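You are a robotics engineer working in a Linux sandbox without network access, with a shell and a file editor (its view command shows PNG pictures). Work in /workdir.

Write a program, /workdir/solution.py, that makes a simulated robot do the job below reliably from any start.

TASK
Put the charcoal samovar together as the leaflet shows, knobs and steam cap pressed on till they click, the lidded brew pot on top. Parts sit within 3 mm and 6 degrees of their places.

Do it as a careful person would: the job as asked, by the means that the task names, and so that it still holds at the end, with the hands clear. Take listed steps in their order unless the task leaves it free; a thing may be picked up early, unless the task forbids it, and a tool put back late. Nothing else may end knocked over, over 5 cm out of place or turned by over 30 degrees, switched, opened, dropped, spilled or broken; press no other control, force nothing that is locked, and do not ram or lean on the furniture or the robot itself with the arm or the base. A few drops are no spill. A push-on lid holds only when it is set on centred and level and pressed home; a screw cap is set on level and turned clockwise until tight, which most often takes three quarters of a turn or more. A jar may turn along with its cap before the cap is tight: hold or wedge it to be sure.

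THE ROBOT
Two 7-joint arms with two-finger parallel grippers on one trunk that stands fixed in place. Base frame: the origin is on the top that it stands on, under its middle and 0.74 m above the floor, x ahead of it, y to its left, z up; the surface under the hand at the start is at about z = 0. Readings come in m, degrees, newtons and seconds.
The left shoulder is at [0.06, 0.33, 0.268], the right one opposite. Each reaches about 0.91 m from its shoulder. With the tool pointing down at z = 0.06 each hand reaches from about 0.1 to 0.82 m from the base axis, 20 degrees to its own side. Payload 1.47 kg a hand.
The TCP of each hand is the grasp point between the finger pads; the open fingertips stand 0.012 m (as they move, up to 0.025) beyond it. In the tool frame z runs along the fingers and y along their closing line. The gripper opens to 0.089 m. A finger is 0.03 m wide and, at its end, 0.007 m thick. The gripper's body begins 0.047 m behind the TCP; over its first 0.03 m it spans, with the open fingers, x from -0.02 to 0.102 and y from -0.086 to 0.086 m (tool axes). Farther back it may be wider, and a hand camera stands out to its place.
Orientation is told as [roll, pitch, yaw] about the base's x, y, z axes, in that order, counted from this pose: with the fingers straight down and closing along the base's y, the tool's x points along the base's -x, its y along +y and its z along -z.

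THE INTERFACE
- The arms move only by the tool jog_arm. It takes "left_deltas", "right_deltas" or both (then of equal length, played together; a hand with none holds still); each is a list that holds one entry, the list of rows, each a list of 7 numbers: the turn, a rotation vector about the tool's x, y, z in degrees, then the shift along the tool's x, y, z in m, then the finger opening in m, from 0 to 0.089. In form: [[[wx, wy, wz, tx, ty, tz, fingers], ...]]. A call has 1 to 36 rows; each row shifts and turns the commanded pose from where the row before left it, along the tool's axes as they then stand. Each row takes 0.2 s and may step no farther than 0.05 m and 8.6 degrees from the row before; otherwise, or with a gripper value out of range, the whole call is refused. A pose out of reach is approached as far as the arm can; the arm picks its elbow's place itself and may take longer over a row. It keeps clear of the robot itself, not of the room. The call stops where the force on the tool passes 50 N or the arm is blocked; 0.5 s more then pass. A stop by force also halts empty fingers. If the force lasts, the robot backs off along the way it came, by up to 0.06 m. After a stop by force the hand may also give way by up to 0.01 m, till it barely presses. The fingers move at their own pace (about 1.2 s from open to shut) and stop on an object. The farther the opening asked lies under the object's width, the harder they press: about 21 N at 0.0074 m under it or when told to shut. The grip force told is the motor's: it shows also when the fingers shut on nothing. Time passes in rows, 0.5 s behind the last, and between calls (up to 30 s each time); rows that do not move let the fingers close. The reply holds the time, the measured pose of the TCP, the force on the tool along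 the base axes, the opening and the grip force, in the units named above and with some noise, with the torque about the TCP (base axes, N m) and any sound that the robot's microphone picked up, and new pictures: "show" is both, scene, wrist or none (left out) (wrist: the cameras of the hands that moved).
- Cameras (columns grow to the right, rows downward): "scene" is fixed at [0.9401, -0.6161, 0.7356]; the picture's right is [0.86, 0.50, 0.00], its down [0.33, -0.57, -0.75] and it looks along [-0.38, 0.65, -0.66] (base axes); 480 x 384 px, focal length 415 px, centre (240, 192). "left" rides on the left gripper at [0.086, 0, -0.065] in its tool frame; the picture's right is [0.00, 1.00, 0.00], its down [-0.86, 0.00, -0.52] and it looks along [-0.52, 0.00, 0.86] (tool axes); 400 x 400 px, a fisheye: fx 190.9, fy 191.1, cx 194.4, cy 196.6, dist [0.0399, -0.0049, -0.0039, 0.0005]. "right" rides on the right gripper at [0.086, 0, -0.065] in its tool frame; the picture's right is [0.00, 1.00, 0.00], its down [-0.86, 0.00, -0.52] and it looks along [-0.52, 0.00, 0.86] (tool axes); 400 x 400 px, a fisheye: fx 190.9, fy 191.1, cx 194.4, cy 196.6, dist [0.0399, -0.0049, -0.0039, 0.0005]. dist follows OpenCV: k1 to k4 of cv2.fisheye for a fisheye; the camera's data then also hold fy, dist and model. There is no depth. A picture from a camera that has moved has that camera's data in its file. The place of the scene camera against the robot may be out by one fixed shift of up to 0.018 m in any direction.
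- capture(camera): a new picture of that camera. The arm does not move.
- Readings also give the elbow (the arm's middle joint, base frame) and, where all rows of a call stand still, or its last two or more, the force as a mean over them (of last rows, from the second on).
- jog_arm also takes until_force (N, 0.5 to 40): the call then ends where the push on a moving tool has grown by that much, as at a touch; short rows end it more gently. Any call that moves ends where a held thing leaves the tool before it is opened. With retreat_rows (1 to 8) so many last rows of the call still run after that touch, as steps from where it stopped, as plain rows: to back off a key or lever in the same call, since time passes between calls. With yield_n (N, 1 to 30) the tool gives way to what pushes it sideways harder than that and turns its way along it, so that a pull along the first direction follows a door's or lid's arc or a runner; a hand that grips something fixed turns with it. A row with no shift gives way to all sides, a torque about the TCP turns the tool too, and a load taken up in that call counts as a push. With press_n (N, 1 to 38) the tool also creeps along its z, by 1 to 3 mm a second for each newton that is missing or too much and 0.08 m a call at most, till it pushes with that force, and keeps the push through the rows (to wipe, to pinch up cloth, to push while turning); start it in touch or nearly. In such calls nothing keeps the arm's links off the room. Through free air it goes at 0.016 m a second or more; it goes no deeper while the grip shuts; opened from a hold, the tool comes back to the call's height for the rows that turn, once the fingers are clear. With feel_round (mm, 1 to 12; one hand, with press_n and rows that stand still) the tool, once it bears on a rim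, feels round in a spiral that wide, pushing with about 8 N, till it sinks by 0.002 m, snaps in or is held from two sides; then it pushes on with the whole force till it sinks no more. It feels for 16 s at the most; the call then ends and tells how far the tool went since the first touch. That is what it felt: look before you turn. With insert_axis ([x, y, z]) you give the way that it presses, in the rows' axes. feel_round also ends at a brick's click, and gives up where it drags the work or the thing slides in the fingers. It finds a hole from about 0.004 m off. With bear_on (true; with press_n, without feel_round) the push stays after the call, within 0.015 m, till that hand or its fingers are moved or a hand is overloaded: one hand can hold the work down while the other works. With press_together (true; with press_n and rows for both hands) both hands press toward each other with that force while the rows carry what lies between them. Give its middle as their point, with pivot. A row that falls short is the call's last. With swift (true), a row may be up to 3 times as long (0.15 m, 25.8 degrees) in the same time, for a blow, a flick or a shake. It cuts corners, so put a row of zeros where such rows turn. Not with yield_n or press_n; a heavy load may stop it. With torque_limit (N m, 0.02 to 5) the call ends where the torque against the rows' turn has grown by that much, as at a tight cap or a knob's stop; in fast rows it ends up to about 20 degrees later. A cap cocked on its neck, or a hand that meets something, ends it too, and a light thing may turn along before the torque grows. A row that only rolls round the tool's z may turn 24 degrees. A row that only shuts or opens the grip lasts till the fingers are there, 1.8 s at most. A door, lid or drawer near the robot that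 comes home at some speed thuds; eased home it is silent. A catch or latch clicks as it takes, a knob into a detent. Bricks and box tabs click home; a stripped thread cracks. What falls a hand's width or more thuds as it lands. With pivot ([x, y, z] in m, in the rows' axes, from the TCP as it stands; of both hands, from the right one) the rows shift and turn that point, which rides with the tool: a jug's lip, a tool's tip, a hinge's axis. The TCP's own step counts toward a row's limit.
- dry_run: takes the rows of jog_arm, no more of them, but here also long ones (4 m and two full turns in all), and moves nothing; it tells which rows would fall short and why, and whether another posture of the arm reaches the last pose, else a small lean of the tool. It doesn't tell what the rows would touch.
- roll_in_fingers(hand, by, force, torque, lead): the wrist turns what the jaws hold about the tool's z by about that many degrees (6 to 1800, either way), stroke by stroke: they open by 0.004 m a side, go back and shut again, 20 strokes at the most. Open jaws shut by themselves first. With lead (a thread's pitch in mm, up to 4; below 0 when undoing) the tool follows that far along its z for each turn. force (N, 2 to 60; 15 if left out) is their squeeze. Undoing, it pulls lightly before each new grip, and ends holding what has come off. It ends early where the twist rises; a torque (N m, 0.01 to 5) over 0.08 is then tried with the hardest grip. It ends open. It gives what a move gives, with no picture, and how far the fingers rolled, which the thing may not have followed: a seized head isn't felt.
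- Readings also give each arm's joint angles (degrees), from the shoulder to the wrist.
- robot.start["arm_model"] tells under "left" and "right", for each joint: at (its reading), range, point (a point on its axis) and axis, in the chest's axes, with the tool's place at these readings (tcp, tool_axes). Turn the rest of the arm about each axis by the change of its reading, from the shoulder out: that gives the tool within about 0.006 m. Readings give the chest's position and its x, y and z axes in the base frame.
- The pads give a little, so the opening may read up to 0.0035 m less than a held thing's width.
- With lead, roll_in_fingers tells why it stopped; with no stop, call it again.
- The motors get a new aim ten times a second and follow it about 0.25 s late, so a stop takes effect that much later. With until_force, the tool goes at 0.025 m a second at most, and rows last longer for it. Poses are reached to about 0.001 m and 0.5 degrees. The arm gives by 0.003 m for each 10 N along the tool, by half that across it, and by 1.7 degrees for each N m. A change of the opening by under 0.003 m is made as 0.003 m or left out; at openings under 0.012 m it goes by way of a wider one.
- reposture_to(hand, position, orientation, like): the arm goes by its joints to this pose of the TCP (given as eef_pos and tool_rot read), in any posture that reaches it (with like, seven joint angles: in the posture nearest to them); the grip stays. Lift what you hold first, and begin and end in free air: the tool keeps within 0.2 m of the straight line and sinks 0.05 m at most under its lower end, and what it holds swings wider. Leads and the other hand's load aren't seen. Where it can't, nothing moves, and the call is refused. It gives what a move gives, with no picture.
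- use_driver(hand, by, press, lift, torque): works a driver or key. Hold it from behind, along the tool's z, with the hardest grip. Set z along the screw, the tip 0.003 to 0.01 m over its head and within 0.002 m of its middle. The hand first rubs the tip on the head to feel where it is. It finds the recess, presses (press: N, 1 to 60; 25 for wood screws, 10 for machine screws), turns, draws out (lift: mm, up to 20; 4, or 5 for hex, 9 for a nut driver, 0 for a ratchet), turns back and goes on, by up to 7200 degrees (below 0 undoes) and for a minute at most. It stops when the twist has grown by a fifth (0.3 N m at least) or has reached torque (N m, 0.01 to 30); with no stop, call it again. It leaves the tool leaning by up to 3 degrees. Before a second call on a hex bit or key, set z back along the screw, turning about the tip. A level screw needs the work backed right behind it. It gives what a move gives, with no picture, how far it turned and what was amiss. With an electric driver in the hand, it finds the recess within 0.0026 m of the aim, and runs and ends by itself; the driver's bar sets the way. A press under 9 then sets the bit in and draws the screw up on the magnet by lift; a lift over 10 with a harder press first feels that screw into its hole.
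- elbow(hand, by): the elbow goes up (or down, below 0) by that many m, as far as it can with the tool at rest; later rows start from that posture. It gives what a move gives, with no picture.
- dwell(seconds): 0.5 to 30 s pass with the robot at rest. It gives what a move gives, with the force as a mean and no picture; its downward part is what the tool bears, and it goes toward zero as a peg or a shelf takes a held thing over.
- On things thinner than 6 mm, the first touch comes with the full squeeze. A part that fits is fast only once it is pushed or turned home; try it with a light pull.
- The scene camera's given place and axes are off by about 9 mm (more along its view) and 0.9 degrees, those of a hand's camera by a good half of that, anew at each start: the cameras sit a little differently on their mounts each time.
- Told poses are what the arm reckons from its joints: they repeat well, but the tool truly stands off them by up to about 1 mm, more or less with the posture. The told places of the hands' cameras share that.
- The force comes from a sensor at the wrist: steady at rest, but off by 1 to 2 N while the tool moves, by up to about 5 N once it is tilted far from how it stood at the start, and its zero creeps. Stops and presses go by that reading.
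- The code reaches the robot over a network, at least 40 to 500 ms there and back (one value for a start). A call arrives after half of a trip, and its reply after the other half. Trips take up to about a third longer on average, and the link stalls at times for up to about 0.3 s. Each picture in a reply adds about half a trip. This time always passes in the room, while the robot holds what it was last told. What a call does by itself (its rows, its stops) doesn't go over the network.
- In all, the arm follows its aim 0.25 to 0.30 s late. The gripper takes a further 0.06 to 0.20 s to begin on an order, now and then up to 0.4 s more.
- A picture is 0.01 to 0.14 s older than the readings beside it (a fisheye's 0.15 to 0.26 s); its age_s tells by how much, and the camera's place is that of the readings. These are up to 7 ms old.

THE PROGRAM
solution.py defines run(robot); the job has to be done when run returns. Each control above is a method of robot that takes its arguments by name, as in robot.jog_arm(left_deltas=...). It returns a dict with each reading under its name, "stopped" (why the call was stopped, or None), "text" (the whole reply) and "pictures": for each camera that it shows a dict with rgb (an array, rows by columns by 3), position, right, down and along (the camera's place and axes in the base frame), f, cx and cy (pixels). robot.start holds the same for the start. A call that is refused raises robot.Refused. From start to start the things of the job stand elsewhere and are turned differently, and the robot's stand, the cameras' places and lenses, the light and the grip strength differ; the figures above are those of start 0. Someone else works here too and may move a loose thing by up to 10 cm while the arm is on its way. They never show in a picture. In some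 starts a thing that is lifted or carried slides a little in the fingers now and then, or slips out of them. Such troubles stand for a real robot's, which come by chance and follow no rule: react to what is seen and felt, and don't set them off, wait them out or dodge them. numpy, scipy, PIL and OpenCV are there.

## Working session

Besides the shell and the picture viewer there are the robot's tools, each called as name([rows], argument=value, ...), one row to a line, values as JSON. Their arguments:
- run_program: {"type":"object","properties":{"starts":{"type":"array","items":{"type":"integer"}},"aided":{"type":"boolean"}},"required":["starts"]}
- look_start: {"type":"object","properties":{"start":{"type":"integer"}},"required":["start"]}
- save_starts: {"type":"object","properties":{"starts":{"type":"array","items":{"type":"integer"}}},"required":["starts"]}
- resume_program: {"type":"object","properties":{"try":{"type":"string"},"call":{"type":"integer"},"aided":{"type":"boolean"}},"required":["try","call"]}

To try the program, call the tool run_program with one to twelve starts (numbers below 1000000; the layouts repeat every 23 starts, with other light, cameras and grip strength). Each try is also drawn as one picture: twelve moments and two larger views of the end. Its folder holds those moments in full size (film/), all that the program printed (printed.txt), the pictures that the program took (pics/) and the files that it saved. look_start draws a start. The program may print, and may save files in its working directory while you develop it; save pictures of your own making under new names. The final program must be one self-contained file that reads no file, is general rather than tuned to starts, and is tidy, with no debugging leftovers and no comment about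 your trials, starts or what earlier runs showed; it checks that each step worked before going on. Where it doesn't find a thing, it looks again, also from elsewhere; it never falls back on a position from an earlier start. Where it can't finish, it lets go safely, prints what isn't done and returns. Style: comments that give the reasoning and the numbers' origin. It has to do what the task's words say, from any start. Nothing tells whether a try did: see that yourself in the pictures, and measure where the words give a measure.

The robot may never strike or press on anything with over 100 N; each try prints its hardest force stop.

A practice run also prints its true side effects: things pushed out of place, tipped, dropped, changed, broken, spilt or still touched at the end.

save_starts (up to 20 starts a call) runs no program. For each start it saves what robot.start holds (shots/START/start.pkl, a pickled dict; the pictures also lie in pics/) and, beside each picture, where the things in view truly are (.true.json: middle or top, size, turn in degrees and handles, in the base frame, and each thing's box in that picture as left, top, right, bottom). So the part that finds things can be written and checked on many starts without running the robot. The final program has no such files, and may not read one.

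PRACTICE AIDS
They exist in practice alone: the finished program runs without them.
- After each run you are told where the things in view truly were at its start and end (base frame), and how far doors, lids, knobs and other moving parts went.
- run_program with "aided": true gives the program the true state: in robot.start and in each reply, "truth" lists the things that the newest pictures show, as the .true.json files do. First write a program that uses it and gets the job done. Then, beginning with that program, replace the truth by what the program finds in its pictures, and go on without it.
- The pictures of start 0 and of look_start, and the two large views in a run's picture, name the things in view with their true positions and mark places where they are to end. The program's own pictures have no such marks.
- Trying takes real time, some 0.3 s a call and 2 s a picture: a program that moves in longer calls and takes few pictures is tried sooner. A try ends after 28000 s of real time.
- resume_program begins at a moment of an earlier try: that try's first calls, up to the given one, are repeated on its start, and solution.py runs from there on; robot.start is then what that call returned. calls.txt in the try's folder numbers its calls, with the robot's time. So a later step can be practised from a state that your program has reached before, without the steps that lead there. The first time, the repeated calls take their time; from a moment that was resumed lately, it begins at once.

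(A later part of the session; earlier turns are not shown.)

View /workdir/tmp/a.png

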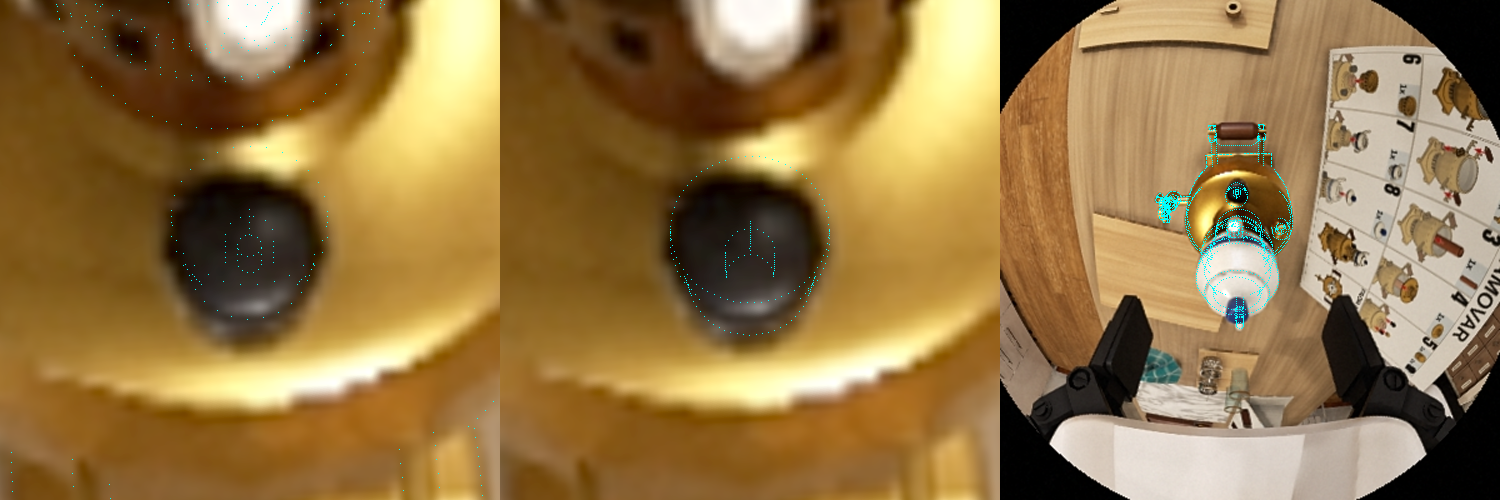

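```bash
cd /workdir && wc -l src/*.py && ls runs | tail -5 && cat build.sh dev.sh py
```

```text
   256 src/10_geometry.py
    65 src/20_hand.py
   145 src/30_things.py
   316 src/40_sight.py
   212 src/45_find.py
   195 src/50_arm.py
   126 src/55_scene.py
   272 src/60_plan.py
   414 src/70_job.py
  2001 total
012_start8
013_start11
014_start11
015_start0
016_start44
#!/bin/bash
cd /workdir; python3 - <<'P'
import glob
open('sol.py','w').write('\n\n'.join(open(f).read().rstrip('\n')+'\n' for f in sorted(glob.glob('src/*.py'))))
P
#!/bin/bash
cd /workdir; ./build.sh; cat sol.py tmp/harness.py > solution.py
#!/bin/bash
cd /workdir; OMP_NUM_THREADS=1 OPENBLAS_NUM_THREADS=1 PYTHONPATH=/workdir:/workdir/tmp:$PYTHONPATH exec python3 "$@"
```

```bash
cd /workdir && cat src/10_geometry.py src/20_hand.py src/30_things.py
```

```text
from collections import Counter, namedtuple
from copy import copy
from functools import cache, cached_property
from itertools import pairwise, product

import cv2
import numpy as np
from scipy import ndimage
from scipy.spatial import KDTree
from scipy.spatial.transform import Rotation

MM = 0.001
X, Y, Z = np.eye(3)


# ---------------------------------------------------------------- geometry

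def unit(v):
    return v / np.maximum(np.linalg.norm(v, axis=-1, keepdims=True), 1e-12)


def turn(vector):
    """Rotation matrix of a rotation vector in degrees."""
    return cv2.Rodrigues(np.radians(np.asarray(vector, float)))[0]


def turn_of(matrix):
    """Rotation vector, in degrees, of a rotation matrix."""
    return Rotation.from_matrix(matrix).as_rotvec(degrees=True)


def angle(a, b):
    return np.degrees(np.arccos(np.clip(unit(a) @ unit(b), -1, 1)))


def span(a, b):
    """The distance between points as seen from above."""
    return np.linalg.norm((a - b)[..., :2], axis=-1)


def heading(degrees):
    return turn(Z * degrees) @ X


def bearing(v):
    return np.degrees(np.arctan2(v[1], v[0]))


def swing(a, b):
    """The shortest rotation that takes direction a to direction b."""
    axis = np.cross(a, b)
    if np.linalg.norm(axis) < 1e-9:
        axis = np.cross(a, X if abs(a[0]) < 0.9 else Y)
    return turn(unit(axis) * angle(a, b))


class Pose:
    """A rigid placement: rotation R, then shift p."""

    def __init__(self, p=(0, 0, 0), R=np.eye(3)):
        self.p, self.R = np.array(p, float), np.array(R, float)

    def __matmul__(self, other):
        return Pose(self(other.p), self.R @ other.R)

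    def __call__(self, points):
        return np.asarray(points, float) @ self.R.T + self.p

    @property
    def inv(self):
        return Pose(-self.p @ self.R, self.R.T)

    @property
    def axis(self):
        return self.R[:, 2]

    def shifted(self, by):
        return Pose(self.p + by, self.R)

    def nudged(self, step, about=(0, 0, 0)):
        """Shifted by step[:3] and turned by step[3:], in the outer frame's axes, about a point of its own."""
        R = turn(step[3:]) @ self.R
        return Pose(self(about) + step[:3] - R @ about, R)


# ---------------------------------------------------------------- solid models

WOOD, BRASS, BLACK, BROWN, COPPER, WHITE, BLUE, TIN, FLOOR = range(9)


class Lathe:
    """A solid of revolution. The profile is (radius, height) in mm, counterclockwise round the material;
    a third entry changes the material from that corner on."""

    def __init__(self, material, profile, at=(0, 0, 0), axis=Z):
        self.frame = Pose(np.array(at) * MM, swing(Z, unit(np.array(axis, float))))
        self.corners = np.array([c[:2] for c in profile]) * MM
        self.materials = []
        for corner in profile[:-1]:
            material = corner[2] if len(corner) > 2 else material
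            self.materials.append(material)

    def moved(self, pose):
        lathe = copy(self)
        lathe.frame = pose @ self.frame
        return lathe


class Prism:
    """A convex quadrangle (x, z in mm) drawn out from y0 to y1, then turned by R."""

    def __init__(self, material, polygon, y0, y1, R=np.eye(3)):
        self.material = material
        self.ends = [np.array([(x, y, z) for x, z in polygon]) * MM @ R.T for y in (y0, y1)]
        along = unit(self.ends[1][0] - self.ends[0][0])
        sides = unit(np.cross(along, np.roll(self.ends[0], -1, 0) - self.ends[0]))
        sides *= np.sign(((self.ends[0] - self.ends[0].mean(0)) * sides).sum(1))[:, None]
        self.normals = np.vstack([sides, -along, along])
        self.offsets = (self.normals * np.vstack([self.ends[0], self.ends[0][0], self.ends[1][0]])).sum(1)
        near, far = self.ends
        self.faces = [(near[k - 1], near[k], far[k], far[k - 1]) for k in (1, 2, 3, 0)] + self.ends


def rod(material, radius, start, end):
    axis = np.subtract(end, start)
    length = np.linalg.norm(axis)
    return Lathe(material, [(0, 0), (radius, 0), (radius, length), (0, length)], start, axis)


def block(material, low, high):
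    return Prism(material, [(low[0], low[2]), (high[0], low[2]), (high[0], high[2]), (low[0], high[2])],
                 low[1], high[1])


def spread(length, spacing, least=1):
    """Evenly spaced fractions of a line, none at its ends."""
    n = max(least, int(length / spacing + 0.37))
    return (np.arange(n) + 0.5) / n


class Shape:
    """A union of lathes and prisms that can tell its edges from a viewpoint and be hit by rays."""

    def __init__(self, pieces, spacing=1.5):
        self.pieces, self.spacing = pieces, spacing * MM
        self.prisms = [p for p in pieces if isinstance(p, Prism)]
        cones, rims = [], []
        for lathe in pieces:
            if isinstance(lathe, Lathe):
                self._add_lathe(lathe, cones, rims)
        for prism in self.prisms:
            self._add_prism(prism, rims)
        self.origins = np.array([c[0].p for c in cones]).reshape(-1, 3)
        self.frames = np.array([c[0].R for c in cones]).reshape(-1, 3, 3)
        self.starts, self.ends, self.slopes = (np.array([c[k] for c in cones]).reshape(-1, 2) for k in (1, 2, 3))
        self.materials = np.array([c[4] for c in cones] + [p.material for p in self.prisms])
        self.rims = [np.concatenate(column) for column in zip(*rims)]
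        runs = [spread(np.linalg.norm(c[2] - c[1]), self.spacing) for c in cones]
        self.limb_cone = np.repeat(np.arange(len(cones)), [len(r) for r in runs]).astype(int)
        self.limb_run = np.concatenate(runs + [[]])

    def _add_lathe(self, lathe, cones, rims):
        steps = unit(np.diff(lathe.corners, axis=0))
        slopes = np.column_stack([steps[:, 1], -steps[:, 0]])
        for k, material in enumerate(lathe.materials):
            cones.append((lathe.frame, lathe.corners[k], lathe.corners[k + 1], slopes[k], material))
            r, z = lathe.corners[k]
            if r > 0:
                phi = 2 * np.pi * spread(2 * np.pi * r, self.spacing, 12)
                out = np.column_stack([np.cos(phi), np.sin(phi), 0 * phi]) @ lathe.frame.R.T
                axis = lathe.frame.axis
                sharp = slopes[k] @ slopes[k - 1] < 0.8 or material != lathe.materials[k - 1]
                rims.append((lathe.frame.p + r * out + z * axis, np.cross(axis, out),
                             *(s[0] * out + s[1] * axis for s in (slopes[k - 1], slopes[k])),
                             np.full(len(phi), sharp)))

    def _add_prism(self, prism, rims):
        n = len(prism.ends[0])
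        for k in range(n):
            lines = [(prism.ends[0][k], prism.ends[1][k], (k - 1) % n)]
            lines += [(prism.ends[e][k], prism.ends[e][(k + 1) % n], n + e) for e in (0, 1)]
            for a, b, other in lines:
                run = spread(np.linalg.norm(b - a), self.spacing)[:, None]
                ones = np.ones_like(run)
                rims.append((a + run * (b - a), ones * unit(b - a), ones * prism.normals[k],
                             ones * prism.normals[other], np.full(len(run), True)))

    def edges(self, eye):
        """Points, tangents and validity of all creases and contours, hidden ones included."""
        points, tangents, first, second, sharp = self.rims
        front = [((eye - points) * normal).sum(1) > 0 for normal in (first, second)]
        found = [(points, tangents, (front[0] != front[1]) | (sharp & front[0]))]
        # On a cone the contour lies at the two azimuths where the normal is square to the line of sight.
        local = np.einsum('sij,si->sj', self.frames, eye - self.origins)
        cosine = (((self.slopes * self.starts).sum(1) - self.slopes[:, 1] * local[:, 2])
                  / (self.slopes[:, 0] * np.hypot(local[:, 0], local[:, 1]) + 1e-12))
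        c = self.limb_cone
        step = (self.ends - self.starts)[c]
        place = self.starts[c] + self.limb_run[:, None] * step
        for side in (-1, 1):
            phi = np.arctan2(local[:, 1], local[:, 0]) + side * np.arccos(np.clip(cosine, -1, 1))
            out = (self.frames[:, :, 0] * np.cos(phi)[:, None] + self.frames[:, :, 1] * np.sin(phi)[:, None])[c]
            axis = self.frames[c, :, 2]
            found.append((self.origins[c] + place[:, :1] * out + place[:, 1:] * axis,
                          unit(step[:, :1] * out + step[:, 1:] * axis), np.abs(cosine[c]) < 1))
        return [np.concatenate(column) for column in zip(*found)]

    def cast(self, eye, rays):
        """Distance to the first hit of each ray from the eye (inf for a miss), and the material there."""
        hits = []
        if len(self.origins):
            axes, off = self.frames[:, :, 2], eye - self.origins
            z0, dz = (off * axes).sum(1), rays @ axes.T
            a, b, c = 1 - dz * dz, rays @ off.T - z0 * dz, (off * off).sum(1) - z0 * z0
            nr, nz = self.slopes.T
            rest = (self.slopes * self.starts).sum(1) - nz * z0
            qa, qb = nr * nr * a - (nz * dz) ** 2, nr * nr * b + rest * nz * dz
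            root = np.sqrt(np.maximum(qb * qb - qa * (nr * nr * c - rest * rest), 0))
            t = (-qb + np.array([-1, 1])[:, None, None] * root) / np.where(np.abs(qa) < 1e-14, 1e-14, qa)
            dr = np.sqrt(np.maximum((a * t + 2 * b) * t + c, 0)) - self.starts[:, 0]
            dh = z0 + t * dz - self.starts[:, 1]
            run = nr * dh - nz * dr
            good = (t > 0) & (np.abs(nr * dr + nz * dh) < 1e-6) & (run >= 0)
            good &= run <= np.linalg.norm(self.ends - self.starts, axis=1)
            hits.append(np.where(good, t, np.inf).min(0))
        for prism in self.prisms:
            speed = rays @ prism.normals.T + 1e-15
            t = (prism.offsets - prism.normals @ eye) / speed
            enter, leave = np.where(speed < 0, t, 0).max(1), np.where(speed > 0, t, np.inf).min(1)
            hits.append(np.where((enter < leave) & (enter > 0), enter, np.inf)[:, None])
        hits = np.hstack(hits)
        distance = hits.min(1)
        return distance, np.where(np.isfinite(distance), self.materials[hits.argmin(1)], -1)

    def skin(self, spacing):
        """Points about that far apart on all faces, with their normals, areas and materials."""
        patches = []
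        for origin, frame, start, end, slope, material in zip(self.origins, self.frames, self.starts, self.ends,
                                                              self.slopes, self.materials):
            length = np.linalg.norm(end - start)
            runs = spread(length, spacing)
            for k, (r, z) in enumerate(start + runs[:, None] * (end - start)):
                phi = 2 * np.pi * (spread(2 * np.pi * r, spacing, 4) + 0.382 * (k + len(patches)))
                out = np.column_stack([np.cos(phi), np.sin(phi), 0 * phi]) @ frame.T
                patches.append((origin + r * out + z * frame[:, 2], slope[0] * out + slope[1] * frame[:, 2],
                                2 * np.pi * r * length / len(runs), material))
        for prism in self.prisms:
            for (a, b, c, d), normal in zip(prism.faces, prism.normals):
                u = spread(np.linalg.norm(b - a), spacing)[:, None, None]
                v = spread(np.linalg.norm(d - a), spacing)[None, :, None]
                points = ((1 - v) * (a + u * (b - a)) + v * (d + u * (c - d))).reshape(-1, 3)
                patches.append((points, np.tile(normal, (len(points), 1)),
                                np.linalg.norm(np.cross(c - a, d - b)) / 2, prism.material))
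        counts = np.array([len(patch[0]) for patch in patches])
        points, normals, areas, materials = zip(*patches)
        return np.vstack(points), np.vstack(normals), np.repeat(areas / counts, counts), np.repeat(materials, counts)
# ---------------------------------------------------------------- the hand

WIDE = 0.089
LENS = Pose([0.086, 0, -0.065], turn(Y * -31.2) @ turn(Z * 90))  # the hand camera in the tool frame, as told


def tip_of(width):
    """How far the fingertips stand beyond the TCP; measured by touching the table at these openings."""
    return np.interp(width / MM, [0, 20, 30, 50, 70, 89], [24.2, 25, 24.8, 22.9, 18.8, 12.3]) * MM


def bar(start, end, half_thickness, half_depth, across):
    """A box (centre, axes, half sizes) that runs from start to end and is half_depth deep along across."""
    start, end = np.array(start, float), np.array(end, float)
    along = unit(end - start)
    return ((start + end) / 2, np.column_stack([along, across, np.cross(along, across)]),
            (np.linalg.norm(end - start) / 2, half_depth, half_thickness))


class Hand:
    """The gripper, its camera and the wrist as boxes in the tool frame.
    The sizes (mm) were read off pictures that one hand took of the other. A load adds the box round it."""

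    def __init__(self, width, load=None):
        gap, tip, swung = width / MM / 2, tip_of(width) / MM, (width / MM - 20) / 69
        knuckle = (55 + 24 * swung, -43 - 25 * swung)
        boxes = [bar((0, s * (gap + 3.7), tip), (0, s * (gap + 3.7), tip - 42), 3.7, 15.3, X) for s in (-1, 1)]
        for s in (-1, 1):
            root = (0, s * (gap + 10), tip - 44)
            boxes += [bar((0, s * (gap + 10), tip - 8), (0, s * (gap + 10), tip - 48), 5, 9, X),
                      bar(root, (0, s * (knuckle[0] + 4), knuckle[1] - 2), 9, 8, X),
                      bar((0, s * knuckle[0], knuckle[1] + 6), (0, s * 45, -88), 9, 7, X),
                      bar(root, (0, s * 19, -70), 8, 14, X)]
        boxes += [bar((2, 0, -46), (2, 0, -90), 52, 27, X), bar((0, 0, -90), (0, 0, -155), 49, 36, X),
                  bar((-45, 0, -79), (-45, 0, -121), 17, 14, X), bar((85, 0, -67), (101, 0, -95), 16, 16, Y),
                  bar((34, 0, -123), (88, 0, -87), 7, 8, Y), bar((0, 8, -155), (0, 8, -180), 47, 39, X),
                  bar((0, 0, -180), (0, 0, -290), 42, 42, X)]
        if load:
            low, high = load.kind.low, load.kind.high
            boxes.append((load.pose((low + high) / 2) / MM, load.pose.R, (high - low) / 2 / MM))
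        self.centres, self.axes, self.halves = (np.array(column, float) for column in zip(*boxes))
        self.centres *= MM
        self.halves *= MM
        self.stacked = self.axes.transpose(1, 0, 2).reshape(3, -1)
        self.offsets = np.einsum('bi,bij->bj', self.centres, self.axes)
        arms = np.array(list(product((-1, 1), repeat=3))) * self.halves[:, None]
        self.corners = (self.centres[:, None] + np.einsum('bij,bkj->bki', self.axes, arms)).reshape(-1, 3)
        self.low, self.high = self.corners.min(0), self.corners.max(0)

    def distance(self, points):
        """From each point to the nearest box."""
        local = self.stacked.T @ points.T - self.offsets.reshape(-1, 1)
        outside = np.maximum(np.abs(local) - self.halves.reshape(-1, 1), 0) ** 2
        return np.sqrt((outside[::3] + outside[1::3] + outside[2::3]).min(0))

    def cast(self, eye, rays, grow=0.0007):
        """Distance along each ray to the hand; the camera's own housing is left out for an eye at the lens."""
        start = (eye @ self.stacked).reshape(-1, 3) - self.offsets
        slow = 1 / ((rays @ self.stacked).reshape(-1, *self.halves.shape) + 1e-15)
        middle, half = -start * slow, (self.halves + grow) * np.abs(slow)
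        enter, leave = (middle - half).max(2), (middle + half).min(2)
        return np.where((enter < leave) & (enter > 0.025), enter, np.inf).min(1)


hand_at = cache(Hand)
# ---------------------------------------------------------------- the things of the job
# All sizes are in mm and were fitted to the edges in close pictures. A part's origin is the middle of its
# underside, with z up as it is to sit and x and y as the samovar's.

def sphere_points(n):
    z = 2 * (np.arange(n) + 0.5) / n - 1
    phi = np.arange(n) * np.pi * (3 - np.sqrt(5))
    return np.column_stack([np.sqrt(1 - z * z) * np.cos(phi), np.sqrt(1 - z * z) * np.sin(phi), z])


SIGHTS = sphere_points(200)


class Kind:
    """What all things of one kind share. period: the turn about z after which it looks the same, 0 if round.
    reversible: it looks the same end over end. cloud: surface points to keep the hand off."""

    def __init__(self, name, pieces, spacing, period=0, reversible=False):
        self.name, self.period, self.reversible = name, period, reversible
        self.shape = Shape(pieces, spacing)
        self.cloud = np.vstack([self.shape.skin(2.5 * spacing * MM)[0], self.shape.rims[0][::2]])
        self.low, self.high = self.cloud.min(0), self.cloud.max(0)
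        self.middle = Z * (self.low[2] + self.high[2]) / 2
        self.radius = np.linalg.norm(self.cloud - self.middle, axis=1).max()

    @cached_property
    def dots(self):
        """A few hundred surface points, their materials, and the area each shows to each of the SIGHTS."""
        points, normals, areas, materials = self.shape.skin(np.sqrt(self.shape.skin(self.radius)[2].sum() / 300))
        shown = []
        for sight in SIGHTS:
            eye = self.middle + sight
            reach = np.linalg.norm(points - eye, axis=1)
            first = self.shape.cast(eye, (points - eye) / reach[:, None])[0]
            shown.append(np.maximum(normals @ sight, 0) * areas * (first > reach - 0.0003))
        shown = np.array(shown, np.float32)
        used = shown.max(0) > 0
        return points[used], materials[used], shown[:, used]


class Thing:
    """A thing of some kind where it is believed to be."""

    def __init__(self, kind, pose):
        self.kind, self.pose = kind, pose

    @property
    def middle(self):
        return self.pose(self.kind.middle)

    @property
    def cloud(self):
        return self.pose(self.kind.cloud)

    @property
    def tipped(self):
        return (abs(self.pose.axis[2]) if self.kind.reversible else self.pose.axis[2]) < 0.7

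    @property
    def aloft(self):
        return self.cloud[:, 2].min() > 0.05

    def cast(self, eye, rays):
        """Distance to the first hit of each ray (inf for a miss), and the material there."""
        distance, material = np.full(len(rays), np.inf), np.full(len(rays), -1)
        off = self.middle - eye
        near = np.flatnonzero(off @ off - np.maximum(rays @ off, 0) ** 2 < (self.kind.radius + MM) ** 2)
        for batch in np.array_split(near, len(near) // 4000 + 1) if len(near) else ():
            distance[batch], material[batch] = self.kind.shape.cast(self.pose.inv(eye), rays[batch] @ self.pose.R)
        return distance, material


def samovar_body():
    return [Lathe(BRASS, [(0, 18), (32, 18), (22, 32), (22, 52), (39.3, 62.6), (57.9, 87.3), (58.5, 109.5),
                          (57.2, 127.3), (50.5, 143), (52, 147), (52, 150), (46.6, 150, TIN), (52, 120), (49, 90),
                          (42, 66.4), (19.5, 66.4), (19.5, 81), (18.9, 81), (16.4, 73), (16.4, 66.4), (0, 66.4)])]


def samovar_fittings():
    """The square plate on its four feet, the tap at -y and the two forks with their notched seats."""
    pieces = [block(BRASS, (-47.4, -47.4, 13), (47.4, 47.4, 18.5)),
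              Lathe(BRASS, [(0, 67), (9.75, 67), (9.75, 90), (6.5, 90), (5.7, 87.5, BLACK), (5.7, 70), (0, 70)],
                    (0, -88, 0)),
              rod(BRASS, 3.2, (0, -40, 73.5), (0, -81, 73.5)), rod(BRASS, 3.7, (0, -95, 80.4), (0, -109.7, 70.6)),
              rod(BRASS, 3.7, (0, -109.7, 70.6), (0, -110.6, 57))]
    pieces += [Lathe(BRASS, [(0, 0), (5.5, 0), (8, 4), (8, 9.5), (6.5, 13), (0, 13)], (x, y, 0))
               for x, y in product((-40, 40), repeat=2)]
    for R in (np.eye(3), turn(Z * 180)):
        for y in (-23.5, 23.5):
            pieces.append(rod(BRASS, 2.6, R @ (50, y, 120), R @ (95.2, y, 120)))
            pieces += [Prism(BRASS, [(88 + s * 3.5, 120), (88 + s * 7.9, 120), (88 + s * 7.9, 135), (88 + s * 3.5, 130)],
                             y - 2, y + 2, R) for s in (-1, 1)]
    return pieces


def tube(material, inner, outer, low, high, at=(0, 0, 0), axis=Z):
    return Lathe(material, [(inner, low), (outer, low), (outer, high), (inner, high), (inner, low)], at, axis)


BODY = Kind('samovar body', samovar_body(), 2)
FITTINGS = Kind('foot, tap and forks', samovar_fittings(), 2)
SAMOVAR = Kind('samovar', samovar_body() + samovar_fittings(), 2, period=360)
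GRIP = Kind('wooden grip', [
    Lathe(BRASS, [(0, -27.5), (3, -27.5), (3, -20, BROWN), (6, -20), (9, -15), (9, 15), (6, 20), (3, 20, BRASS),
                  (3, 27.5), (0, 27.5)])], 1.2, reversible=True)
KEY = Kind('tap key', [
    Lathe(BRASS, [(0, 0), (2.8, 0), (4.5, 2), (4.5, 17.5), (9, 17.5), (9, 20), (3.6, 22), (0, 22)]),
    *[tube(BRASS, 3.3, 6.9, -2.9, 2.9, (x, 0, 38.2 + z), Y) for x, z in ((9, 0), (-9, 0), (0, 8.2), (0, -8.2))]],
    1, period=180)
FLUE = Kind('flue', [
    Lathe(COPPER, [(12.8, 0), (14.8, 0), (16, 2), (16, 118), (14.8, 120), (12.8, 120, BLACK), (12.8, 0)])],
    2, reversible=True)
PINS = Kind('pins and vent', [rod(BRASS, 1.5, (40, 0, 14.5), (40, 0, 21)), rod(BRASS, 1.5, (-40, 0, 14.5), (-40, 0, 21)),
                              rod(BRASS, 3.4, (0, 40, 14.5), (0, 40, 21.2))], 0.8)
LID = Kind('ring lid', [
    Lathe(BRASS, [(19, 0), (43, 0), (46, 7), (53, 7), (54, 8.5), (54, 10), (42.4, 14), (21.6, 17.6), (21.6, 32),
                  (16.5, 32), (16.5, 3.4), (19, 0)]), *PINS.shape.pieces], 1.5, period=360)
CAP = Kind('steam cap', [
    Lathe(BRASS, [(5, 0), (8.2, 0), (8.4, 14), (7.1, 16), (3, 17.7), (0, 17.7), (0, 10, BLACK), (5, 10), (5, 0)])], 0.8)
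KNOB = Kind('lid knob', [
    Lathe(BLACK, [(3, 0), (7.8, 0), (8.4, 9), (9.4, 14.3), (9.2, 18.2), (7.9, 19.7), (3, 21), (0, 21), (0, 10), (3, 10),
                  (3, 0)])], 0.8)
CROWN = Kind('crown', [
    Lathe(BRASS, [(18.5, 0), (20.8, 0), (20.8, 8), (29, 23.3), (29, 34), (24.4, 34), (22.6, 30), (22.6, 24.5),
                  (17.8, 21), (17.2, 3), (18.5, 0)])], 1.5)
POT = Kind('brew pot', [
    Lathe(WHITE, [(0, 0), (21.2, 0), (22.5, 11.3), (26.6, 19.9), (28.9, 25.2, BLUE), (28.9, 33, WHITE), (28.6, 39.8),
                  (21.1, 52), (15.6, 52, BLACK), (15.6, 46), (24, 30), (15, 8), (0, 8)]),
    rod(WHITE, 5, (-24, 0, 20.4), (-39.6, 0, 31)), rod(WHITE, 3.3, (-39.6, 0, 31), (-47.9, 0, 50.2)),
    *[rod(WHITE, 2.9, (a[0], 0, a[1]), (b[0], 0, b[1]))
      for a, b in pairwise([(23, 44.6), (42.8, 45.2), (46.6, 32.8), (42.7, 25.9), (26, 21)])]], 1.5, period=360)
POT_LID = Kind('pot lid', [
    Lathe(WHITE, [(0, 0), (13, 0), (15, 2), (15, 7), (20, 7), (20, 9), (12, 12), (5.5, 13.5, BLUE), (6.8, 16),
                  (6.8, 24.5), (4, 26), (0, 26)])], 1.2)

BOARD_HALF, BOARD_TOP = (120, 145), 10
BOARD = Kind('board', [block(WOOD, (-BOARD_HALF[0], -BOARD_HALF[1], 0), (*BOARD_HALF, BOARD_TOP))], 3, period=180)
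BOARD.cloud = BOARD.shape.rims[0]  # its top counts as ground
FIXTURES = Kind('holders and rails', [
    tube(WOOD, 16.3, 21.3, 10, 22, (-70, 90, 0)), tube(WOOD, 4.8, 10, 10, 29, (70, 90, 0)),
    *[block(WOOD, (x - 2.6, -110, 10), (x + 2.6, -80.5, 15)) for x in (-62.5, -37.5, 37.5, 62.5)]], 2)
LEAFLET = Kind('leaflet', [
    block(WHITE, (-210, -96.5, 0), (210, 96.5, 1)),
    Prism(WHITE, [(-96.5, 0), (-93, 0), (34, 263), (31, 265)], -210, 210, turn(Z * 90))], 5, period=360)
LEAFLET.cloud = LEAFLET.cloud[LEAFLET.cloud[:, 2] > 0.025]  # parts may lie against its foot, where a touch is harmless
```

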